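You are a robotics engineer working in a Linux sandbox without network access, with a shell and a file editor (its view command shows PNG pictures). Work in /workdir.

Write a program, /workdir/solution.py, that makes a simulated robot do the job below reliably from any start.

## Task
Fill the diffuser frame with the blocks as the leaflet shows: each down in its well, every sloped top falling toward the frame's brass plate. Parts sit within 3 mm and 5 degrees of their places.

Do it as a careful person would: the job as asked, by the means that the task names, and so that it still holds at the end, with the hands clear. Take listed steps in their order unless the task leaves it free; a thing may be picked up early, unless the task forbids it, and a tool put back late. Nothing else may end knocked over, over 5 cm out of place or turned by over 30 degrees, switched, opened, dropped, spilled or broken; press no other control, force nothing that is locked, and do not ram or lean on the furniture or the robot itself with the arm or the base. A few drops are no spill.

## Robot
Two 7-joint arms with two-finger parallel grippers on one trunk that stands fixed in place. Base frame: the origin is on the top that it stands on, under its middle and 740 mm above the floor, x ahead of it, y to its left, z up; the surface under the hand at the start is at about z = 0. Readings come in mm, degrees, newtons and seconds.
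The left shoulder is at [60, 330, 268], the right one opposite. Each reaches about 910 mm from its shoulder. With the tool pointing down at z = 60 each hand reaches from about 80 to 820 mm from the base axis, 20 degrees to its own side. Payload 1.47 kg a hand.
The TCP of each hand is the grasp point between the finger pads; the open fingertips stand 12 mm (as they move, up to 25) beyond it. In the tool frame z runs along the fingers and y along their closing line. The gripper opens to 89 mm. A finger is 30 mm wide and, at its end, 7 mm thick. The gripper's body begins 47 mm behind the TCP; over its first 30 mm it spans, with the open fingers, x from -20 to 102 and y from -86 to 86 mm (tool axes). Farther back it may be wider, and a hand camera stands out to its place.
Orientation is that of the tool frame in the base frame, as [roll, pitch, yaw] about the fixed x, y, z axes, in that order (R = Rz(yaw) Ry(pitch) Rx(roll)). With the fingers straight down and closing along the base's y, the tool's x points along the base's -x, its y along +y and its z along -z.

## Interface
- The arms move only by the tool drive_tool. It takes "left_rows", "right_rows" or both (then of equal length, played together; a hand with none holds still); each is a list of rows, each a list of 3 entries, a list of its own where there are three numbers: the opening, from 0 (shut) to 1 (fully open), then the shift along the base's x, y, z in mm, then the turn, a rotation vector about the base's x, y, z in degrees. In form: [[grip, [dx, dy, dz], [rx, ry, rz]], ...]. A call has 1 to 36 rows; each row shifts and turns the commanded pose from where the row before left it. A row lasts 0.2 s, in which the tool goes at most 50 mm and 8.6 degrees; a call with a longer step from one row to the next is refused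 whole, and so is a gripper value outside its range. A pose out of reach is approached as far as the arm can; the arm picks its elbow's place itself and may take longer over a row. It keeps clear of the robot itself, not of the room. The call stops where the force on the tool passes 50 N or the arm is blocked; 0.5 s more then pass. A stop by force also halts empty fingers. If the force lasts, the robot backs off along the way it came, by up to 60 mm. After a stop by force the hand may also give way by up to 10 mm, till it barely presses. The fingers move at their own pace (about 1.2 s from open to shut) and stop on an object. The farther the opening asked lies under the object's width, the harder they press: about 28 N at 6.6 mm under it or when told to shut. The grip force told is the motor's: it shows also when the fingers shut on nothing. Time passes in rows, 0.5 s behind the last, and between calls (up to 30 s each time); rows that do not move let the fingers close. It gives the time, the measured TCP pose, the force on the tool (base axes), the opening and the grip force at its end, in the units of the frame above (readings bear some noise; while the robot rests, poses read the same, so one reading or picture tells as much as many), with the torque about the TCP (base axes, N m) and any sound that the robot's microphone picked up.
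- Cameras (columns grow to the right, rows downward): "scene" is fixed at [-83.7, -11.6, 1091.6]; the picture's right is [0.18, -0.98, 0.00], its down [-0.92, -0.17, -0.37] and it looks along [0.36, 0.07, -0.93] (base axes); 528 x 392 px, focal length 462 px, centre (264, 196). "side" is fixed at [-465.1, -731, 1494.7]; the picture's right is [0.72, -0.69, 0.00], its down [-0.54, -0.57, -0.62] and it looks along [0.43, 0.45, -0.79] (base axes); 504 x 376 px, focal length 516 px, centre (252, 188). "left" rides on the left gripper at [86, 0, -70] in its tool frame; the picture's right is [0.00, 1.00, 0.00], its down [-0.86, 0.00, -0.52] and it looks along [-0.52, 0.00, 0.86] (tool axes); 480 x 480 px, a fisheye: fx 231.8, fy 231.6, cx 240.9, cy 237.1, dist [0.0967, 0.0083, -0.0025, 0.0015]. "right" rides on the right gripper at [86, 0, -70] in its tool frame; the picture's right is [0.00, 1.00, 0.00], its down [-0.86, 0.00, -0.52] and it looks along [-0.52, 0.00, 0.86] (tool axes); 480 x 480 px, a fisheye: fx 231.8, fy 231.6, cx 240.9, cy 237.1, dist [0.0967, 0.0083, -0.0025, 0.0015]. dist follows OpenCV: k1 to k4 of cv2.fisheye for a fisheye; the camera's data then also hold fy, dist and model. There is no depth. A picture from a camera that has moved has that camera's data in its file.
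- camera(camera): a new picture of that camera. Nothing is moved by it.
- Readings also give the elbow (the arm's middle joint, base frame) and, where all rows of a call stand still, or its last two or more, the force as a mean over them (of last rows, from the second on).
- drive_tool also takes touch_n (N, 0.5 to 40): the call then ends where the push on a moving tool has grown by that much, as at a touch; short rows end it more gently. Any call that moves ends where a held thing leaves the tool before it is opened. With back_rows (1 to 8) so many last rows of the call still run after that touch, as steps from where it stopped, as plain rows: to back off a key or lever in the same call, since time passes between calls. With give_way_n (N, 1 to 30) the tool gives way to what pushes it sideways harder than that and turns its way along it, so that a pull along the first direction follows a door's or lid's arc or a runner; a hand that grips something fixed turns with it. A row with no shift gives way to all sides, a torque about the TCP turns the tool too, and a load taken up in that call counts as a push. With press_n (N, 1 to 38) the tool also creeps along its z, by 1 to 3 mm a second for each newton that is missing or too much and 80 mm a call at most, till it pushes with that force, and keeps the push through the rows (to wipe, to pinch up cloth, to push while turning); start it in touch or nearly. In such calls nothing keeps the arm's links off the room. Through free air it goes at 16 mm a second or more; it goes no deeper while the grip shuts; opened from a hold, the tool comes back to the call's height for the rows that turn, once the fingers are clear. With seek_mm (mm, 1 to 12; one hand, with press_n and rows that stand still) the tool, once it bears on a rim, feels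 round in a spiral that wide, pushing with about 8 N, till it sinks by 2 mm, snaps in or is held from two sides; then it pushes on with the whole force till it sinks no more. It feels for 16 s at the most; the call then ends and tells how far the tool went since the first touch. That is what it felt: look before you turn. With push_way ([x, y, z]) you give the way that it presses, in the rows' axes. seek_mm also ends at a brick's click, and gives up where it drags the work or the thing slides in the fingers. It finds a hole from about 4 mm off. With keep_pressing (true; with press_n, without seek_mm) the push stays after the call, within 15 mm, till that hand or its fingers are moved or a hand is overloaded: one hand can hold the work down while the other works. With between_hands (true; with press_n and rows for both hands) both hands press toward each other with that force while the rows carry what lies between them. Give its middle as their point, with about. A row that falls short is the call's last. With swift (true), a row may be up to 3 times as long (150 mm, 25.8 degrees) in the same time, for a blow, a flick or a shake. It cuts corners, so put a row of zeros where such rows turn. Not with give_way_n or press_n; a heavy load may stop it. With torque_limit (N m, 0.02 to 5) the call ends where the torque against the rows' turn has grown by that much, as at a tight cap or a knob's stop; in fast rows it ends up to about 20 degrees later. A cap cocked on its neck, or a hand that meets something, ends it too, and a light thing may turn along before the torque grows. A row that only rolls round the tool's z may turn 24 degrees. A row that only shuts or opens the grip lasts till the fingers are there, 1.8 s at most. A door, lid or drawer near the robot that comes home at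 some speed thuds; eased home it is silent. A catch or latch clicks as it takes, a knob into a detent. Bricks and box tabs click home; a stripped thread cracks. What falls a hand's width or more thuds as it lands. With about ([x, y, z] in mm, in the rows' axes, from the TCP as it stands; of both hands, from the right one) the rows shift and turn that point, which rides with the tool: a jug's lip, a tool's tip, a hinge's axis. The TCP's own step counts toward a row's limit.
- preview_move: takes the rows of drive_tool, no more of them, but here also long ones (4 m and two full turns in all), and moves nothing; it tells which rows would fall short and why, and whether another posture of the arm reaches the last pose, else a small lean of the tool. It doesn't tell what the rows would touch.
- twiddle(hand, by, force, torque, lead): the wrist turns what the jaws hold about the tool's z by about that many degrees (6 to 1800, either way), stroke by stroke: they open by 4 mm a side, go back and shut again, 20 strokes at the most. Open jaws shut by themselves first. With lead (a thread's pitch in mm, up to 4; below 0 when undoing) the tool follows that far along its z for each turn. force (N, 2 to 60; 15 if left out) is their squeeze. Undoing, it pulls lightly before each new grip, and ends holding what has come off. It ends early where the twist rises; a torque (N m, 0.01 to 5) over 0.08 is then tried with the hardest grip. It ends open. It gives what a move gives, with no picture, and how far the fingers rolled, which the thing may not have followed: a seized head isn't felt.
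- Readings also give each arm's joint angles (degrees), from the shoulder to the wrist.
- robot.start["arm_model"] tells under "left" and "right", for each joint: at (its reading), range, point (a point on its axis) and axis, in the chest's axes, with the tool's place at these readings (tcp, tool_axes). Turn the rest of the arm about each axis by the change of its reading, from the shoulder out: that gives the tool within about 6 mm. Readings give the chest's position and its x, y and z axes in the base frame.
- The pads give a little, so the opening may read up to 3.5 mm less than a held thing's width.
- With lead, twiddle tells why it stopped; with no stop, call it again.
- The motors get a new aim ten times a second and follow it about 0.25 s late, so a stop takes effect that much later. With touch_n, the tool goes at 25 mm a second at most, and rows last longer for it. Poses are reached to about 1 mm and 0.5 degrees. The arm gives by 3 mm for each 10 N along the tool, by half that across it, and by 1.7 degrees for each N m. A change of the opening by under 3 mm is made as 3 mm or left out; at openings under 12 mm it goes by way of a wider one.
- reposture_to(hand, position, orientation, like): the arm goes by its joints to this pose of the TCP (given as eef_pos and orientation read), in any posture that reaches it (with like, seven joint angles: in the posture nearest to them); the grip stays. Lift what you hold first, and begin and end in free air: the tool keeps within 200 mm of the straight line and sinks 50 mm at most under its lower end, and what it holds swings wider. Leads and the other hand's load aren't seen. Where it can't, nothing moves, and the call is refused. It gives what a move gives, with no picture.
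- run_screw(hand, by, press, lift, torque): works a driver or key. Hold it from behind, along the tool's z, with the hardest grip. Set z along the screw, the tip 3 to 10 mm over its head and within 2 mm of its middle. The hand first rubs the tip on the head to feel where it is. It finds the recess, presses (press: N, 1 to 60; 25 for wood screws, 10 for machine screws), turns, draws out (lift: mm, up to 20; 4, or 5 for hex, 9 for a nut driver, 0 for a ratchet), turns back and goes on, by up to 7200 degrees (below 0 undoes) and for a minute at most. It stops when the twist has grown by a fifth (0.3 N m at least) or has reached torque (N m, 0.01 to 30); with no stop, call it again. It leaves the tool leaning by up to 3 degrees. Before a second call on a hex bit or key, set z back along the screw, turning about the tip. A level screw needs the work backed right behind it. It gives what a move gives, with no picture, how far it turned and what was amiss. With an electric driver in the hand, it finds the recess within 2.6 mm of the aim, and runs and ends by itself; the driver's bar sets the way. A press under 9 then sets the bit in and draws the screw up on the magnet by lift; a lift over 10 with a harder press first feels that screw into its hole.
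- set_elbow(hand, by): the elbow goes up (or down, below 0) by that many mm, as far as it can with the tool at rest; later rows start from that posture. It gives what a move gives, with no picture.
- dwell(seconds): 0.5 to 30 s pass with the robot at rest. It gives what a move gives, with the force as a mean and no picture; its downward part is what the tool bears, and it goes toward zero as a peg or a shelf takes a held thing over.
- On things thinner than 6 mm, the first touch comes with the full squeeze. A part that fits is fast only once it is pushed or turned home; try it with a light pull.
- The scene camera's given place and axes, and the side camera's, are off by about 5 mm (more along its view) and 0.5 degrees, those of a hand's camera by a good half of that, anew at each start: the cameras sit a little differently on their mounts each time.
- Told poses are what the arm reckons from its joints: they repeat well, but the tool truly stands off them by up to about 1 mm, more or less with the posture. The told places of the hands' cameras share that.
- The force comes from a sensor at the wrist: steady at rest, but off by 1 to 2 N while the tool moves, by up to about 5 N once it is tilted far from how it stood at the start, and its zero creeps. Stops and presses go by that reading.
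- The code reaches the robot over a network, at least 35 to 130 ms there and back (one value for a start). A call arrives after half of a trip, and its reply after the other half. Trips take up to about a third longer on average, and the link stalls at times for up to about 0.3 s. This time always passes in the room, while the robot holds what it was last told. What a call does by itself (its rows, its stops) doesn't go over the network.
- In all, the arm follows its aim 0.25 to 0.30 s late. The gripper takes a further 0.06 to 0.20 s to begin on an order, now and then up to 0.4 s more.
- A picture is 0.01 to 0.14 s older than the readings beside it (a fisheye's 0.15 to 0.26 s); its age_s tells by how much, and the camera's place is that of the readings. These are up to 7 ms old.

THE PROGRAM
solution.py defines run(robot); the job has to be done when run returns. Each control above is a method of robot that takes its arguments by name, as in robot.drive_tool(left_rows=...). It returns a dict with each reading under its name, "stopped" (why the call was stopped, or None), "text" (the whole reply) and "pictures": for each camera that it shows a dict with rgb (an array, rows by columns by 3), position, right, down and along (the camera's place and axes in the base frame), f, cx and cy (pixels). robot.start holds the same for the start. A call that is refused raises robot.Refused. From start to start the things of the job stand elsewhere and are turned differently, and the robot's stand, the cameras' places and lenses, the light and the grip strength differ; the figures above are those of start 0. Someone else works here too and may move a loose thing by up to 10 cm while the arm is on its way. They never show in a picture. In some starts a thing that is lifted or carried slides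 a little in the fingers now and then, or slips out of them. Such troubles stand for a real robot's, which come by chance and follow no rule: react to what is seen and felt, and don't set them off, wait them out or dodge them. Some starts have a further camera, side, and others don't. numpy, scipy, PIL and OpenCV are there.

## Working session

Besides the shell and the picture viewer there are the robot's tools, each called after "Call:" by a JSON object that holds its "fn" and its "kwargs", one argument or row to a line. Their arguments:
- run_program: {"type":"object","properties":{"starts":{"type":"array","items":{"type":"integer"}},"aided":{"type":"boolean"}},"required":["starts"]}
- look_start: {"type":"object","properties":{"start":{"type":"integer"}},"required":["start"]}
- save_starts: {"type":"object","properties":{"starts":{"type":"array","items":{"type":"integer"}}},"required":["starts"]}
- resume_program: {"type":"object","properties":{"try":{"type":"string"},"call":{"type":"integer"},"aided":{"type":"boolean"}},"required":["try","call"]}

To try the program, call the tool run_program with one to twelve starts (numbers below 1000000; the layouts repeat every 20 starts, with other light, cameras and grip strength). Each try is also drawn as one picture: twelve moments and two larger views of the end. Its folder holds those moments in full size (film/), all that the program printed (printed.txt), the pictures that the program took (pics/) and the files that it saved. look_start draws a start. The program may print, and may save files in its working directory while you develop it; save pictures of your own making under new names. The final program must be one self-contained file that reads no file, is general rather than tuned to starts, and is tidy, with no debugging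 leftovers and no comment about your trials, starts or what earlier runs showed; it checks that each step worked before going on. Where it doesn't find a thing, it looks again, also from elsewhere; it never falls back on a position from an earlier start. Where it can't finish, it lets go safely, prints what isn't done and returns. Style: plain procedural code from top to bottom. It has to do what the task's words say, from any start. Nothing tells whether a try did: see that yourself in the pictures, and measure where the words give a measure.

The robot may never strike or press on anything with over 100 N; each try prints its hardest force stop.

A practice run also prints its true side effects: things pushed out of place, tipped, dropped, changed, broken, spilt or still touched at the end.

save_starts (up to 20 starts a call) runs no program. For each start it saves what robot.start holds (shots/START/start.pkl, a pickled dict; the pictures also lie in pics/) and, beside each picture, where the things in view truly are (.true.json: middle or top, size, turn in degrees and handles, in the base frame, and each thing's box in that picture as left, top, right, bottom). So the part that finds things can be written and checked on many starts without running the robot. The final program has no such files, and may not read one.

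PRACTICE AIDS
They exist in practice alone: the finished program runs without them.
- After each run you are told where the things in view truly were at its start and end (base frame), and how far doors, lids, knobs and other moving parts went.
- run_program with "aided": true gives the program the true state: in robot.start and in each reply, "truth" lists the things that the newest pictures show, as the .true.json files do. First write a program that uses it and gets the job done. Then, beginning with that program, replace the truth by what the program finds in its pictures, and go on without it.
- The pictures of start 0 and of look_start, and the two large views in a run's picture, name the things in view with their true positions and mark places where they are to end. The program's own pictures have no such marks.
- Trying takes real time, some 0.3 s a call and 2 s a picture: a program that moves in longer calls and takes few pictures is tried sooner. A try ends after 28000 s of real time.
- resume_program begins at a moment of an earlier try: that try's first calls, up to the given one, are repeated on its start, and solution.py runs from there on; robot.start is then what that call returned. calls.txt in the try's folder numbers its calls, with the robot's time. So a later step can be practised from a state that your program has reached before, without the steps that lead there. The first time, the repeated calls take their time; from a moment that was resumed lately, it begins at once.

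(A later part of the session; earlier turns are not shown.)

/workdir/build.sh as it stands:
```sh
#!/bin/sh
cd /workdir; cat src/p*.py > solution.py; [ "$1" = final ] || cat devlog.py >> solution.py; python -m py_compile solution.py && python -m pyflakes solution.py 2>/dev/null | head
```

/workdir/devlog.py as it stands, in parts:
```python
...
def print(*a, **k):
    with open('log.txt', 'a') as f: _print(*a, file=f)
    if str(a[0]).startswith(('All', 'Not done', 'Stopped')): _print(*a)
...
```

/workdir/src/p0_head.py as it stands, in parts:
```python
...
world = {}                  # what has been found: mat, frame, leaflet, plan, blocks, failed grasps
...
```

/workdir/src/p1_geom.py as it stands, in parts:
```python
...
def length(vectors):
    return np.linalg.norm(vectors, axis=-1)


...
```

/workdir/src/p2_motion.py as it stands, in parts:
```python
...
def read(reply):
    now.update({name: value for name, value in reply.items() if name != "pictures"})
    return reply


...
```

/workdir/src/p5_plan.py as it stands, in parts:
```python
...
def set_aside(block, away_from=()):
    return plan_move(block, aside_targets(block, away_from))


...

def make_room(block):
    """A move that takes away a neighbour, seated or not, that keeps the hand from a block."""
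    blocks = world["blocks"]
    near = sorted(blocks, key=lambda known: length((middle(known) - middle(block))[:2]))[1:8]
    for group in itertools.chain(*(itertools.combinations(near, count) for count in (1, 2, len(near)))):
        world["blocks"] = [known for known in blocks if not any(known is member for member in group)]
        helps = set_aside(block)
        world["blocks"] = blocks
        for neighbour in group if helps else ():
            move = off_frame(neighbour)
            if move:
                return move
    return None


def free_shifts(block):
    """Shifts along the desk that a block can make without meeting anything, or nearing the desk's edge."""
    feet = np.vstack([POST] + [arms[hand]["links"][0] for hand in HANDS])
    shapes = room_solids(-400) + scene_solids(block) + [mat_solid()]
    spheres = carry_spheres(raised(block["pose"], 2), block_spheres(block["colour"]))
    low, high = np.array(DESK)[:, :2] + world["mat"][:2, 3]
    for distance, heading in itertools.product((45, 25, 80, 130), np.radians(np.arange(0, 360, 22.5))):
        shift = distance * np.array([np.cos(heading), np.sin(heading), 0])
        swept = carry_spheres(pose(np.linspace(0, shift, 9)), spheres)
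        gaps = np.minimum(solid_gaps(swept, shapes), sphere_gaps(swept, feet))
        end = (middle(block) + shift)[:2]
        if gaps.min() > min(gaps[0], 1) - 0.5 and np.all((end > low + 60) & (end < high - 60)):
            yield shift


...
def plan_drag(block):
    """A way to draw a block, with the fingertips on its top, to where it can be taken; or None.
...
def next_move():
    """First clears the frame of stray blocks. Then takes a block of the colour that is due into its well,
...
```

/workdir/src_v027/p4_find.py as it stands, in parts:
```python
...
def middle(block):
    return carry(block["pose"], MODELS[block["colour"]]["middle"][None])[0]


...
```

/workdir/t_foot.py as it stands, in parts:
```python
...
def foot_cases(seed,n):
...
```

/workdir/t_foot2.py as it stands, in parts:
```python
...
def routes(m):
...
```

```bash
cd /workdir && python - <<'EOF'
s=open('src/p5_plan.py').read()
a=s.index("def make_room"); b=s.index("def free_shifts")
s=s[:a]+'''def make_room(block):
    """A move that takes away a neighbour, seated or not, that keeps the hand from a block."""
    def in_the_way(group):
        world["blocks"] = [known for known in blocks if not any(known is member for member in group)]
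        move = set_aside(block)
        world["blocks"] = blocks
        return bool(move)

    blocks = world["blocks"]
    near = sorted(blocks, key=lambda known: length((middle(known) - middle(block))[:2]))[1:8]
    if not in_the_way(near):
        return None
    groups = itertools.chain(itertools.combinations(near, 1), itertools.combinations(near, 2), [near])
    neighbours = itertools.chain.from_iterable(filter(in_the_way, groups))
    return next(filter(None, map(off_frame, neighbours)), None)


'''+s[b:]
open('src/p5_plan.py','w').write(s)
EOF
cat > t_foot3.py <<'EOF'
exec(open('t_foot2.py').read().rsplit("if __name__",1)[0])
want=set(map(int,sys.argv[2:]))
for i,(b,name) in enumerate(foot_cases(int(sys.argv[1]),max(want)+1)):
    if i not in want: continue
    out=[]; t=time.time()
    for k in range(13):
        m=next_move()
        if not m: out.append('drag' if (not set_aside(b) and plan_drag(b)) else 'NONE'); break
        r,_=routes(m); out.append('%s%.0f%s'%(m['hand'][0],np.degrees(m['above'][0]),r))
        if None not in r: break
        world['failed']+=[(m['hand'],m['block']['pose']@np.linalg.inv(m['load']['grip']))]*3
    print(i,name,*out,'%.0fs'%(time.time()-t),flush=True)
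EOF
export OMP_NUM_THREADS=1 OPENBLAS_NUM_THREADS=1; (timeout 570 python -u t_foot3.py 2 38 49 > /tmp/a.txt 2>&1; timeout 200 python -u t_foot3.py 1 39 >> /tmp/a.txt 2>&1 ) & timeout 570 python -u t_foot3.py 2 4 26; cat /tmp/a.txt
```

```text
4 (319, 53) left  yellow ly1 az  70 r 140 gap 53 yaw 146 roll3 ( 108, 461) l-109[None, 1] l-90[1, 1] 96s
26 (319, 104) left  yellow ly1 az  67 r 115 gap 20 yaw 305 roll1 ( 104, 436) l-99[0, 0] 8s
```

```bash
sleep 240; cat /tmp/a.txt
```

```text
38 (370, -48) left  white  ly0 az  93 r 157 gap 74 yaw 186 roll0 (  51, 487) l-124[None, None] l-125[None, None] drag 229s
49 (370, 103) left  red    ly0 az  78 r  94 gap  5 yaw 212 roll0 (  79, 422) l-102[0, 0] 13s
```

```bash
cd /workdir && cat src/p3_views.py
```

```text
# ---------------------------------------------------------------- pictures

LENS_REACH, PALM_EDGE = 1.17, 0.58      # where a hand camera's picture ends, in focal lengths
YELLOWEST_WHITE = 0.27                  # what is yellower than this is rather the desk's wood


def eye(view):
    """The camera's pose, corrected by what has been learned about its mount."""
    return view["told"] @ mounts.get(view["camera"], np.eye(4))


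def project(view, points):
    """The pixels at which points of the base frame show."""
    camera = eye(view)
    local = (points - camera[:3, 3]) @ camera[:3, :3]
    radius = np.hypot(local[..., 0], local[..., 1]) + 1e-9
    angle = np.minimum(np.arctan2(radius, local[..., 2]), 1.45)
    if view["dist"] is None:
        bent = np.tan(angle)
    else:
        bent = angle * np.polyval(np.append(view["dist"][::-1], 1), angle * angle)
    return view["centre"] + view["focal"] * local[..., :2] * (bent / radius)[..., None]


def sample(image, pixels):
    """The image's values at the pixels; zero outside it."""
    shape = pixels.shape[:-1]
    count = int(np.prod(shape))
    where = np.zeros((count // 1024 + 1, 1024, 2), np.float32)
    where.reshape(-1, 2)[:count] = pixels.reshape(-1, 2)
    values = cv2.remap(image, where, None, cv2.INTER_LINEAR)
    return values.reshape((-1,) + image.shape[2:])[:count].reshape(shape + image.shape[2:])


def robot_depth(view):
    """For each pixel, how far away it meets the robot; zero where the lens shows nothing."""
    camera = eye(view)
    spheres = np.vstack([POST] + [arm_spheres(hand, posture(hand)) for hand in HANDS])
    rays = spheres[:, :3] - camera[:3, 3]
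    distance = length(rays)
    ahead = (distance > spheres[:, 3] + 25) & (rays @ camera[:3, 2] > 0.2 * distance - spheres[:, 3])
    order = np.flatnonzero(ahead)[np.argsort(-distance[ahead])]
    rays, distance = rays[order] / distance[order, None], distance[order]
    spread = np.tan(np.arcsin((spheres[order, 3] + distance / 100) / distance))
    first = np.cross(rays, camera[:3, 0] + 0.01)
    first /= length(first)[:, None]
    around = np.radians(np.arange(0, 360, 30))[:, None, None]
    rims = rays + spread[:, None] * (np.cos(around) * first + np.sin(around) * np.cross(rays, first))
    depth = np.full(view["image"].shape[:2], 5000, np.float32)
    for outline, far in zip(project(view, camera[:3, 3] + rims).swapaxes(0, 1), distance):
        cv2.fillConvexPoly(depth, np.int32(np.round(outline)), far)
    if view["dist"] is not None:
        aside = (np.moveaxis(np.indices(depth.shape)[::-1], 0, -1) - view["centre"]) / view["focal"]
        depth[(length(aside) > LENS_REACH) | (aside[..., 1] > PALM_EDGE)] = 0
    depth[[0, 1, -2, -1]] = depth[:, [0, 1, -2, -1]] = 0
    return depth


def in_sight(view, points, shapes=()):
    """Which points are in the picture, and hidden neither by the robot nor by the solids."""
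    origin = eye(view)[:3, 3]
    rays = points - origin
    seen = sample(view["depth"], np.round(project(view, points))) > length(rays)
    for shape in shapes:
        rate = rays[seen] @ shape["normals"].T + 1e-9
        part = (shape["offsets"] + 0.7 - shape["normals"] @ origin) / rate
        enters, leaves = np.where(rate < 0, part, 0).max(-1), np.where(rate > 0, part, 9).min(-1)
        seen[seen] = (enters > leaves) | (enters > 1 - 3.5 / length(rays[seen]))
    return seen


def grid(*axes):
    return np.stack(np.meshgrid(*axes, indexing="ij"), -1)


def balance(view):
    """Takes the colour of the grey mat as the camera's neutral."""
    points = carry(world["mat"], grid(np.arange(-140, 141, 10), np.arange(-400, 401, 10), [0]).reshape(-1, 3))
    values = sample(view["image"], project(view, points[in_sight(view, points)])) + 1
    values = values[np.abs(np.diff(np.log(values / NEUTRAL))).max(1) < 0.13]
    if len(values) > 60:
        neutrals[view["camera"]] = np.median(values, 0)


def tint(view, values):
    """How much redder, yellower and lighter than the mat these colours are, as logarithms."""
    logs = np.log((values / neutrals.get(view["camera"], NEUTRAL) + 0.08) / 1.08).astype(np.float32)
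    return logs[..., 0] - logs[..., 1], logs[..., 1] - logs[..., 2], logs[..., 1]


def evidence(view, yellowest=YELLOWEST_WHITE):
    """Per kind of surface, a map from -1 (surely not that) to 1 (surely that)."""
    red, yellow, light = tint(view, view["image"])
    warm = red + yellow
    margins = {
        "white": [np.maximum((yellow - 0.065) / 0.03, (light - 0.4) / 0.1), (yellowest - yellow) / 0.04,
                  (0.035 - red + yellow) / 0.03, (light + 0.55) / 0.15],
        "yellow": [(yellow - 0.62) / 0.1, (0.22 + 0.3 * yellow - red) / 0.05],
        "red": [(red - 0.25 * yellow - 0.5) / 0.12],
        "blue": [(-0.13 - warm) / 0.08],
        "mat": [(0.17 - np.abs(warm)) / 0.06, (0.5 - light) / 0.1, (light + 0.8) / 0.2],
        "frame": [(red - 0.1) / 0.04, np.maximum(red - yellow + 0.02, -0.1 - 0.5 * light) / 0.05]}
    return {name: np.clip(np.min(parts, 0), -1, 1) for name, parts in margins.items()}


def make_view(camera, picture):
    """A picture with its camera's data, where the robot shows in it, and what its colours stand for."""
    told = pose(picture["position"])
    told[:3, :3] = Rotation.from_matrix(np.transpose([picture[k] for k in ("right", "down", "along")])).as_matrix()
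    fisheye = picture.get("model") == "fisheye"
    view = {"camera": camera, "told": told, "dist": np.array(picture["dist"]) if fisheye else None,
            "focal": np.array([picture["f"], picture.get("fy", picture["f"])]),
            "centre": np.array([picture["cx"], picture["cy"]]),
            "image": cv2.GaussianBlur(picture["rgb"].astype(np.float32), (0, 0), 0.7)}
    view["depth"] = robot_depth(view)
    if "mat" in world:
        balance(view)
    view["evidence"] = evidence(view)
    return view


def look(robot, camera):
    """A picture, taken once the arm has come to rest."""
    read(robot.dwell(seconds=0.5))
    return make_view(camera, read(robot.camera(camera=camera))["pictures"][camera])


# ---------------------------------------------------------------- fitting a body's edges to pictures

OFFSETS = np.arange(-9, 9.1, 0.5)       # pixels searched across an edge, from inside to outside


def edge_model(corners, spacing):
    """Points on a solid's edges, with the edges' directions and the normals of the faces that meet there."""
    normals = solid(corners)["normals"]
    points, directions, faces = [], [], []
    for axis in range(3):
        for start in np.flatnonzero(CORNER_BITS[:, axis] == 0):
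            run = corners[start + (4, 2, 1)[axis]] - corners[start]
            count = int(length(run) / spacing)
            points += list(corners[start] + np.outer(np.linspace(0.5, count - 0.5, count) / count, run))
            directions += [run / length(run)] * count
            faces += [normals[[2 * k + CORNER_BITS[start, k] for k in range(3) if k != axis]]] * count
    return {"points": np.array(points), "directions": np.array(directions), "faces": np.array(faces),
            "ridge": np.zeros(len(points), bool), "middle": corners.mean(0)}


def block_model(colour):
    """The edges are bevelled, so they show a little inside the block's full size."""
    return edge_model(block_corners(colour) + np.where(CORNER_BITS, (-0.1, -0.1, -0.9), (0.1, 0.1, 0.4)), 4.0)


def frame_model():
    """The rim's outer edges, and the ridges of the dividers, which stand higher than the rim."""
    model = edge_model(box_corners((-126.6, -81.5, 0), (126.6, 81.5, 23.3)), 5.0)
    for axis, (lines, wells) in enumerate(((ROWS, COLUMNS), (COLUMNS, ROWS))):
        along = np.add.outer(np.arange(wells) - (wells - 1) / 2, np.linspace(-0.33, 0.33, 6)).ravel()
        places = PITCH * grid(along, np.arange(lines + 1) - lines / 2).reshape(-1, 2)[:, ::1 - 2 * axis]
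        count = len(places)
        ridges = {"points": np.c_[places, np.full(count, 26.9)], "ridge": np.ones(count, bool),
                  "directions": np.tile(np.eye(3)[axis], (count, 1)), "faces": np.tile([0, 0, 1], (count, 2, 1))}
        model.update({name: np.concatenate([model[name], part]) for name, part in ridges.items()})
    return model


MODELS = {colour: block_model(colour) for colour in COLOURS}
MODELS.update(frame=frame_model(), mat=edge_model(MAT_CORNERS, 15.0))


def find_edges(view, kind, at, shapes):
    """Looks across each visible edge point of a body for steps in the picture. Returns the points,
    how many pixels a shift of theirs moves the edge, and the steps' offsets and strengths."""
    model, origin = MODELS[kind], eye(view)[:3, 3]
    points = carry(at, model["points"])
    toward = (origin - points) / length(origin - points)[:, None]
    facing = np.einsum("nfk,nk->nf", model["faces"] @ at[:3, :3].T, toward)
    outline = facing.min(1) < 0
    use = (facing.max(1) > 0.06) & (outline | (facing.min(1) > 0.12))
    use[use] = in_sight(view, points[use], shapes)
    if use.sum() < 4:
        return None
    points, outline = points[use], outline[use]
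    pixels = project(view, points)
    rates = project(view, points[:, None] + np.eye(3)) - pixels[:, None]
    along = np.einsum("nk,nkp->np", model["directions"][use] @ at[:3, :3].T, rates)
    along /= length(along)[:, None] + 1e-9
    across = along[:, ::-1] * (1, -1)
    across *= np.sign(np.sum(across * (pixels - project(view, carry(at, model["middle"][None]))), 1))[:, None]
    lines = pixels[:, None] + OFFSETS[:, None] * across[:, None]
    colours = np.mean([sample(view["image"], lines + aside * along[:, None]) for aside in (-1.3, 0, 1.3)], 0)
    light = colours.mean(-1)
    bright = np.maximum(-8 * ndimage.gaussian_filter1d(light, 1.8, order=2), 0)
    steps = np.where(model["ridge"][use, None], bright[:, 1:-1], length(colours[:, 2:] - colours[:, :-2]))
    steps /= light[:, 1:-1] + 25
    before, middle, after = steps[:, :-2], steps[:, 1:-1], steps[:, 2:]
    peak = (middle > before) & (middle >= after)
    offsets = OFFSETS[2:-2] + 0.25 * peak * (after - before) / np.maximum(2 * middle - before - after, 1e-6)
    strengths = peak * middle ** 2 / (middle ** 2 + 0.06 ** 2)
    # A true edge has the body's colour on its inner side; on its outer side only where it is a crease.
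    own = (1 + sample(view["evidence"][kind], lines)) / 2
    inner, outer = own[:, np.maximum(np.arange(-2, len(OFFSETS) - 6), 0)], np.roll(own, -4, 1)[:, 2:-2]
    strengths *= (0.15 + 0.85 * inner) * np.where(outline[:, None], 1 - 0.6 * outer, 0.3 + 0.7 * outer)
    return points, np.einsum("nkp,np->nk", rates, across), offsets, strengths


def agreement(offsets, strengths, shifts, width):
    return strengths * np.exp(-0.5 * ((offsets - shifts[:, None]) / width) ** 2)


def best_change(jacobian, offsets, strengths, drift, spread, widths):
    """The change of the unknowns that lays the edges on the steps, against a prior of that spread."""
    change = np.zeros(jacobian.shape[1])
    for width in widths:
        weights = agreement(offsets, strengths, jacobian @ change, width)
        total = weights.sum(1) + 1e-9
        trust = total / (total + 0.25) / (0.5 + width) ** 2
        change = np.linalg.solve((jacobian.T * trust) @ jacobian + np.diag(spread ** -2.0),
                                 jacobian.T @ (trust * (weights * offsets).sum(1) / total) - drift / spread ** 2)
    return change


def twist_rates(points, pulls, about):
    """Pixels of edge shift per mm along, and per degree about, the axes of a pose."""
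    turning = np.radians(np.cross(points - about[:3, 3], pulls))
    return np.hstack([pulls @ about[:3, :3], turning @ about[:3, :3]])


def twisted(change):
    return pose(change[:3], np.radians(change[3:]))


WIDTHS = ((4, 4, 3, 3, 2.2, 2.2), (3, 2.2, 1.6, 1.6, 1.2, 1.2), (1.2, 0.9, 0.7, 0.7))


def fit(kind, start, views, spread, shapes=(), axes=None, riders=()):
    """Moves a body, with the blocks that ride on it, from a first guess onto its edges in the views.
    The spread tells how far it may be off along and about the axes. Returns its pose, the mean
    agreement and the number of points seen."""
    about = np.eye(4) if axes is None else axes.copy()
    about[:3, 3] = carry(start, MODELS[kind]["middle"][None])[0]
    at, drift = start, np.zeros(6)
    for widths in WIDTHS:
        moved = [dict(rider, pose=at @ np.linalg.inv(start) @ rider["pose"]) for rider in riders]
        solids = [block_solid(rider) for rider in moved] + list(shapes)
        parts = [(rider["colour"], rider["pose"], solids[:k] + solids[k + 1:]) for k, rider in enumerate(moved)]
        found = [find_edges(view, *part) for view in views for part in parts + [(kind, at, solids)]]
        found = [edges for edges in found if edges]
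        if not found:
            return start, 0.0, 0
        points, pulls, offsets, strengths = map(np.concatenate, zip(*found))
        jacobian = twist_rates(points, pulls, about)
        change = best_change(jacobian, offsets, strengths, drift, np.array(spread, float), widths)
        drift = drift + change
        at = about @ twisted(drift) @ np.linalg.inv(about) @ start
    return at, agreement(offsets, strengths, jacobian @ change, 0.9).max(1).mean(), len(points)


def calibrate(views):
    """Learns how the hand cameras sit on their mounts, from the frame and the blocks that stand upright."""
    frame = {"colour": "frame", "pose": world["frame"]}
    bodies = [frame] + [block for block in world["blocks"] if tilt(block["pose"]) < 0.5]
    spread = np.array([3, 3, 3, 0.4, 0.4, 0.4] * 2 + [10, 10, 0.01, 0.01, 0.01, 5] * len(bodies))
    drift = np.zeros(len(spread))
    for index, hand in enumerate(HANDS):
        mount = mounts.get(hand, np.eye(4))
        drift[6 * index:6 * index + 6] = *mount[:3, 3], *np.degrees(turn_between(np.eye(4), mount))
    for widths in WIDTHS[1:] * 2 if mounts else ((6, 6, 5, 5, 4, 4),) + WIDTHS + WIDTHS[1:]:
        rows = []
        abouts = [pose(body["pose"][:3, 3]) for body in bodies]
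        for index, body in enumerate(bodies):
            shapes = block_solids(body)
            for view in views:
                edges = find_edges(view, body["colour"], body["pose"], shapes)
                if edges:
                    points, pulls, offsets, strengths = edges
                    jacobian = np.zeros((len(points), len(bodies) + 2, 6))
                    jacobian[:, HANDS.index(view["camera"])] = -twist_rates(points, pulls, eye(view))
                    jacobian[:, index + 2] = twist_rates(points, pulls, abouts[index])
                    rows.append((jacobian.reshape(len(points), -1), offsets, strengths))
        change = best_change(*map(np.concatenate, zip(*rows)), drift, spread, widths)
        drift += change
        for hand, part in zip(HANDS, drift.reshape(-1, 6)):
            mounts[hand] = twisted(part)
        for body, about, part in zip(bodies, abouts, change.reshape(-1, 6)[2:]):
            body["pose"] = about @ twisted(part) @ np.linalg.inv(about) @ body["pose"]
    world["frame"] = frame["pose"]
```

```bash
cd /workdir && cat src/p4_find.py; ./build.sh final; awk 'length>120{print FILENAME": "FNR}' solution.py; python - <<'EOF'
import ast,re
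s=open('/workdir/solution.py').read(); t=ast.parse(s)
names=[n.name for n in t.body if isinstance(n,(ast.FunctionDef,ast.ClassDef))]
for n in t.body:
    if isinstance(n,ast.Assign):
        names+=[x.id for tt in n.targets for x in ast.walk(tt) if isinstance(x,ast.Name)]
    if isinstance(n,(ast.Import,ast.ImportFrom)): names+=[a.asname or a.name for a in n.names]
loads=[x.id for x in ast.walk(t) if isinstance(x,ast.Name) and isinstance(x.ctx,ast.Load)]
print('unused',[n for n in names if n not in loads],'dups',{n for n in names if names.count(n)>1})
import builtins
for f in t.body:
    if isinstance(f,ast.FunctionDef):
        st={x.id for x in ast.walk(f) if isinstance(x,ast.Name) and isinstance(x.ctx,ast.Store)}|{a.arg for x in ast.walk(f) if isinstance(x,ast.arguments) for a in x.args+([x.kwarg] if x.kwarg else [])+([x.vararg] if x.vararg else [])}|{x.name for x in ast.walk(f) if isinstance(x,(ast.FunctionDef,ast.ExceptHandler)) and x.name and x is not f}
        ld={x.id for x in ast.walk(f) if isinstance(x,ast.Name) and isinstance(x.ctx,ast.Load)}
        u=st-ld-{'_'}; und=ld-st-set(names)-set(dir(builtins))
        if u or und: print(f.name,'unused',u,'undefined',und)
EOF
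```

```text
# ---------------------------------------------------------------- finding things

CELL = 5.0                              # of the maps that are searched
RESTING = (6, 6, 0.01, 0.005, 0.005, 12)     # how far a first guess may be off, in mm and degrees
LOOSE = (6, 6, 6, 10, 10, 12)
CLOSE = (3, 3, 0.01, 0.005, 0.005, 5)


def hull(views, points, votes):
    """How well the views agree that the points lie inside a thing, from -1 to 1. The votes are one
    map per view: above zero on the thing, below zero where it can't be, zero where it may be hidden."""
    total, weight = 0.0, 1.0
    for view, vote in zip(views, votes):
        pixels = project(view, points)
        seen = sample(view["depth"], pixels) > length(points - eye(view)[:3, 3])
        value = (sample(vote, pixels).T * seen.T).T
        value = np.where(value < 0, 2.5 * value, value)
        total, weight = total + value, weight + np.abs(value)
    return total / weight


def block_votes(view):
    own = np.dstack([view["evidence"][colour] for colour in COLOURS])
    votes = np.where((own < 0) & (own.max(-1, keepdims=True) > 0), 0, own)
    votes[view["depth"] < 4000, COLOURS.index("white")] = 0
    return votes.astype(np.float32)


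def rectangle_means(chart, size, yaw):
    """For each cell of a map, the mean over a turned rectangle about it."""
    reach = int(np.hypot(*size) / 2 / CELL) + 1
    places = grid(*[CELL * np.arange(-reach, reach + 1)] * 2) @ turned("z", yaw)[:2, :2]
    kernel = np.clip((np.divide(size, 2) - np.abs(places)) / CELL + 0.5, 0, 1).prod(-1)
    return cv2.filter2D(chart.astype(np.float32), -1, kernel / kernel.sum(), borderType=cv2.BORDER_CONSTANT)


def best_rectangles(chart, places, size, yaws, count, border=0):
    """The places and yaws at which a rectangle covers most of a map, and its border least: (score, pose)."""
    scores = np.array([rectangle_means(chart, size, yaw) for yaw in yaws])
    if border:
        outer = np.add(size, 2 * border)
        wide = np.array([rectangle_means(chart, outer, yaw) for yaw in yaws])
        scores = (scores - wide) * np.prod(outer) / (np.prod(outer) - np.prod(size)) / 2
    best = scores.max(0)
    peaks = np.argwhere(best == ndimage.maximum_filter(best, 7))
    peaks = sorted(map(tuple, peaks), key=lambda peak: -best[peak])[:count]
    return [(best[peak], pose(places[peak]) @ turned("z", yaws[scores[:, peak[0], peak[1]].argmax()]))
            for peak in peaks]


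def desk_places():
    low, high = np.array(DESK)[:, :2] + world["mat"][:2, 3]
    return grid(np.arange(low[0], high[0], CELL), np.arange(low[1], high[1], CELL), [0.0])[:, :, 0]


def find_mat(views):
    """The grey mat on the wooden desk, or None."""
    places = grid(np.arange(-100, 900, CELL), np.arange(-750, 750, CELL), [MAT_SIZE[2]])[:, :, 0]
    votes = []
    for view in views:
        blocks = np.max([view["evidence"][colour] for colour in COLOURS], 0)
        votes.append(np.where(blocks > 0.5, 0, np.maximum(view["evidence"]["mat"], -0.4)).astype(np.float32))
    score, mat = best_rectangles(hull(views, places, votes), places, MAT_SIZE[:2], np.arange(-20, 21, 2), 1, 30)[0]
    return mat if score > 0.12 else None


def read_leaflet(views):
    """Finds the leaflet by its panel "from above". Returns its pose and the wells' colours, if it can."""
    cells = grid(np.arange(COLUMNS) - 2.0, np.arange(ROWS) - 1.0).reshape(-1, 2)
    ring = np.array([(x, y) for x in (-2, -1.2, 1.2, 2) for y in (-1.6, 1.6)]
                    + [(x, y) for x in (-2.64, 2.64) for y in (-1, 0, 1)])
    paper = np.array([(x, -2.1) for x in (-2, -1, 1, 2)] + [(3.0, y) for y in (-1, 0, 1)])
    printed = PANEL_MIDDLE + PANEL_PITCH * np.vstack([cells, ring, paper])
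    printed = carry(turned("x", LEAFLET_LEAN), np.c_[printed, np.zeros(len(printed))])
    pattern = np.repeat([0.3, -1, 1.3], [len(cells), len(ring), len(paper)])
    pattern = (pattern - pattern.mean()) / pattern.std()

    def match(leaflets):
        points, scores = carry(leaflets, printed), []
        for view in views:
            seen = in_sight(view, points)
            light = np.log(sample(view["image"], project(view, points)).max(-1) + 10)
            light = seen * (light - (seen * light).sum(-1, keepdims=True) / (seen.sum(-1, keepdims=True) + 1e-9))
            scores.append((seen.mean(-1) > 0.75) * (light * pattern).mean(-1) / (light.std(-1) + 0.1))
        return np.array(scores)

    leaflet = behind_mat()
    for steps in ((np.arange(-300, 301, 5), np.arange(-40, 121, 5), np.arange(-12, 13, 6)),
                  (np.arange(-6, 7, 1.5), np.arange(-15, 16, 1.5), np.arange(-6, 7, 1.5))):
        offsets = grid(*steps).reshape(-1, 3)
        leaflets = leaflet @ pose(offsets * (1, 1, 0), np.radians(offsets * (0, 0, 1)))
        scores = match(leaflets)
        best = (np.maximum(scores, 0) ** 4).sum(0).argmax()
        leaflet = leaflets[best]
    points = carry(leaflet, printed[:len(cells)])
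    inks = np.array([(0.1, 0.2), (0.4, 0.95), (0.85, 0.15), (-0.15, -0.3)])
    votes = np.zeros((len(cells), len(inks)))
    for view in itertools.compress(views, scores[:, best] > 0.55):
        tints = np.transpose(tint(view, sample(view["image"], project(view, points)))[:2])
        votes += in_sight(view, points)[:, None] * np.maximum(0.35 - length(tints[:, None] - inks), 0)
    colours = [COLOURS[vote.argmax()] if vote.any() else None for vote in votes]
    if any(colours.count(colour) != COUNT[colour] for colour in COLOURS):
        return {}
    return {"leaflet": leaflet, "plan": dict(zip(map(tuple, cells), colours))}


def seated_blocks():
    return [block for block in world["blocks"] if block["well"]]


def loose_blocks():
    return [block for block in world["blocks"] if not block["well"]]


def fit_frame(guess, views):
    """Fits the frame together with the seated blocks. Returns the agreement, how much lighter than
    the opposite rim the plate's place shows, and the pose. Until the cameras are calibrated their
    views don't agree with each other, so each is then rated by itself."""
    guess = raised(guess, MAT_SIZE[2] - guess[2, 3])
    riders = [dict(block, pose=guess @ np.linalg.inv(world["frame"]) @ block["pose"]) for block in seated_blocks()]
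    frame, score, _ = fit("frame", guess, views, RESTING, riders=riders)
    shown = [frame] * len(views)
    if not mounts:
        shown, scores, counts = zip(*(fit("frame", frame, [view], (5, 5, 4, 0.5, 0.5, 1)) for view in views))
        score = np.dot(scores, counts) / (sum(counts) + 1)
    shapes = [block_solid(rider) for rider in riders]
    plate = grid(np.arange(-28, 29, 4), [-78, -75, -72], [24]).reshape(-1, 3)
    shine = []
    for side in (plate, plate * (1, -1, 1)):
        lights = [[0.0]]
        for view, points in zip(views, carry(np.array(shown), side)):
            pixels = project(view, points[in_sight(view, points, shapes)])
            lights.append(tint(view, sample(view["image"], pixels))[2])
        shine.append(np.median(np.concatenate(lights)))
    return score, shine[0] - shine[1], frame


def find_frame(views):
    """The frame, where it was last seen or else anywhere on the desk, or None."""
    if "frame" in world:
        score, _, frame = fit_frame(world["frame"], views)
        if score > 0.33:
            return frame
    places = desk_places()
    votes = []
    for view in views:
        blocks = np.max([view["evidence"][colour] for colour in COLOURS], 0)
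        votes.append(np.where(blocks > 0, 0.3, view["evidence"]["frame"]).astype(np.float32))
    chart = hull(views, places + (0, 0, MAT_SIZE[2] + 18), votes)
    fits = [fit_frame(guess @ turned("z", way), views) for way in (0, 180)
            for _, guess in best_rectangles(chart, places, FRAME_SIZE[:2], np.arange(0, 180, 3), 2, 20)]
    fits = [(score, frame) for score, shine, frame in fits if score > (0.25 if mounts else 0.48) and shine > 0.2]
    return max(fits, key=lambda pair: pair[0])[1] if fits else None


def inside_by(at, size, points):
    """How far points lie within a rectangle about a pose, seen from above."""
    return (size[:2] / 2 - np.abs(carry(np.linalg.inv(at), points)[..., :2])).min(-1)


def ground(point, upright):
    """The height at which a block comes to rest about a point."""
    if inside_by(world["frame"], FRAME_SIZE, point[None])[0] > 0:
        return world["frame"][2, 3] + (WELL_FLOOR if upright else FRAME_SIZE[2])
    return MAT_SIZE[2] * (inside_by(world["mat"], MAT_SIZE, point[None])[0] > 0)


def well_pose(well):
    return world["frame"] @ pose((PITCH * well[0], PITCH * well[1], WELL_FLOOR))


def middle(block):
    return carry(block["pose"], MODELS[block["colour"]]["middle"][None])[0]


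def centred(colour, at):
    """The pose of a block whose middle has that pose."""
    return at @ pose((0, 0, -HEIGHT[colour] / 2))


def laid_down(colour, at):
    """The nearest pose in which the block rests on a face."""
    normals = block_solid({"colour": colour, "pose": at})["normals"]
    lowest = normals[normals[:, 2].argmin()]
    axis = np.cross(lowest, (0, 0, -1))
    about = pose(middle({"colour": colour, "pose": at}))
    at = about @ pose(turn=axis * np.arccos(min(-lowest[2], 1)) / (length(axis) + 1e-9)) @ np.linalg.inv(about) @ at
    return raised(at, ground(about[:3, 3], tilt(at) < 1) - carry(at, block_corners(colour))[:, 2].min())


def lookalikes(colour, at):
    """The poses in which a block fills nearly the same space, with its sloped top turned otherwise."""
    ends = [turned("x", 0), turned("x", 180)]
    if colour == "white":
        ends += [turned(axis, way) for axis in "xy" for way in (90, -90)]
    centre = at @ pose((0, 0, HEIGHT[colour] / 2))
    return [centred(colour, centre @ end @ turned("z", roll)) for end in ends for roll in (0, 90, 180, 270)]


def best_fit(colour, guesses, views, spread, shapes, axes=None):
    """The best of the fits from these first guesses, as (score, pose)."""
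    fits = [fit(colour, guess, views, spread, shapes, axes) for guess in guesses]
    return max(((score * count / (count + 8), at) for at, score, count in fits), key=lambda pair: pair[0])


def nearest_views(views, colour, at, shapes, count=5):
    points = carry(at, MODELS[colour]["points"][::4])
    worth = [in_sight(view, points, shapes).mean() / length(eye(view)[:3, 3] - points.mean(0)) for view in views]
    return [views[index] for index in np.argsort(worth)[::-1][:count]]


def fit_block(colour, guess, views, shapes):
    """Tries the ways in which a block may lie where the guess is, flat or leaning. Returns (score, pose)."""
    views = nearest_views(views, colour, guess, shapes)
    rough = fit(colour, laid_down(colour, guess), views, RESTING, shapes)[0]
    flat = best_fit(colour, [laid_down(colour, at) for at in lookalikes(colour, rough)], views, RESTING, shapes)
    score, at = best_fit(colour, [guess, flat[1]], views, LOOSE, shapes)
    if score < 0.3 or (flat[0] > max(0.55, score - 0.1) and length(turn_between(flat[1], at)) < 0.06):
        return flat
    score, at = best_fit(colour, lookalikes(colour, at), views, LOOSE, shapes)
    if score - 0.08 < flat[0]:
        return flat
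    level = laid_down(colour, at)
    return score - 0.08, level if length(turn_between(level, at)) < 0.04 and abs(level[2, 3] - at[2, 3]) < 5 else at


def resting_guesses(colour, levels, heights, places, count):
    """Guesses for blocks that stand or lie flat, from the hull's levels at these heights."""
    standing = levels[:, :, heights < HEIGHT[colour] - 4].mean(2)
    sunk = levels[:, :, (heights > 40) & (heights < HEIGHT[colour] + 16)].mean(2)
    standing = np.where(inside_by(world["frame"], FRAME_SIZE, places) > 0, sunk, standing)
    found = best_rectangles(standing, places, (36, 36), np.arange(0, 90, 7.5), count)
    if colour != "white":
        lying = best_rectangles(levels[:, :, heights < 36].mean(2), places, (HEIGHT[colour] - 4, 36),
                                np.arange(0, 180, 6), count)
        found += [(score, at @ turned("y", 90)) for score, at in lying]
    return [laid_down(colour, centred(colour, at)) for score, at in found if score > 0.12]


def leaning_guesses(colour, levels, heights, places, count):
    """Guesses for blocks that lean, or lie on something, about the thickest spots of the hull."""
    smooth = ndimage.gaussian_filter(levels, (10 / CELL, 10 / CELL, 1), mode="nearest")
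    peaks = np.argwhere((smooth == ndimage.maximum_filter(smooth, 9)) & (smooth > 0.2))
    turns = pose(turn=Rotation.random(500, random_state=0).as_rotvec())
    inside = carry(turns, grid([-15, 15], [-15, 15], np.linspace(-1, 1, 5) * (HEIGHT[colour] / 2 - 7)).reshape(-1, 3))
    corner = np.append(places[0, 0, :2], heights[0])
    size = np.array([CELL, CELL, heights[1] - heights[0]])
    guesses = []
    for peak in sorted(map(tuple, peaks), key=lambda peak: -smooth[peak])[:count]:
        centres = np.tile(corner + size * peak, (len(turns), 1))
        for step in (16, 16, 8, 8, 4, 4, 2):
            tries = centres + step * np.vstack([np.zeros(3), np.eye(3), -np.eye(3)])[:, None]
            cells = (tries[:, :, None] + inside - corner) / size
            scores = ndimage.map_coordinates(levels, np.moveaxis(cells, -1, 0), order=1, cval=-0.5).mean(-1)
            centres = tries[scores.argmax(0), np.arange(len(turns))]
        guesses.append([centred(colour, pose(centres[k]) @ turns[k]) for k in np.argsort(-scores.max(0))[:12]])
    return guesses


def overlaps(block):
    spheres = carry_spheres(block["pose"], block_spheres(block["colour"]))
    return solid_gaps(spheres, block_solids()) < -6 or solid_gaps(spheres, [leaflet_solid()]) < -16


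def missing(colour):
    held = sum(bool(arm["load"]) and arm["load"]["colour"] == colour for arm in arms.values())
    return COUNT[colour] - held - sum(block["colour"] == colour for block in world["blocks"])


def find_blocks(views):
    """Adds to the known blocks those that are missing and show in the views."""
    places, heights = desk_places(), np.arange(4.0, 185, 10)
    points = places[:, :, None] + np.outer(heights, (0, 0, 1))
    levels = hull(views, points, [block_votes(view) for view in views])
    for resting, needed in ((True, 0.52), (True, 0.4), (False, 0.36)):
        for shape in scene_solids() + [leaflet_solid()]:
            low, high = shape["corners"].min(0) - 9, shape["corners"].max(0) + 9
            near = np.all(((places > low) & (places < high))[..., :2], -1)
            levels[near] = np.where(distance_to(shape, points[near])[..., None] < 2, -0.1, levels[near])
        found = []
        for index, colour in enumerate(COLOURS):
            if not missing(colour):
                continue
            if resting:
                guesses = resting_guesses(colour, levels[:, :, 1:, index], heights[1:], places, missing(colour) + 2)
            else:
                groups = leaning_guesses(colour, levels[..., index], heights, places, missing(colour) + 1)
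                guesses = [best_fit(colour, group, nearest_views(views, colour, group[0], scene_solids()),
                                    LOOSE, scene_solids())[1] for group in groups]
            found += [fit_block(colour, guess, views, scene_solids()) + (colour,) for guess in guesses]
        for score, at, colour in sorted(found, key=lambda entry: -entry[0]):
            block = {"colour": colour, "pose": at, "well": None}
            if score > needed and missing(colour) and not overlaps(block):
                world["blocks"].append(block)


unused [] dups set()
```

```bash
cd /workdir && ./build.sh final && md5sum solution.py && cp solution.py solution_v033.py && rm -rf src_v033 && cp -r src src_v033 && du -sh runs; df -h /workdir | tail -1
```

```text
5f18eec496733aed41bc5e609a2a2308  solution.py
9.9G	runs
/dev/vda        252G   12G   70G  15% /
```

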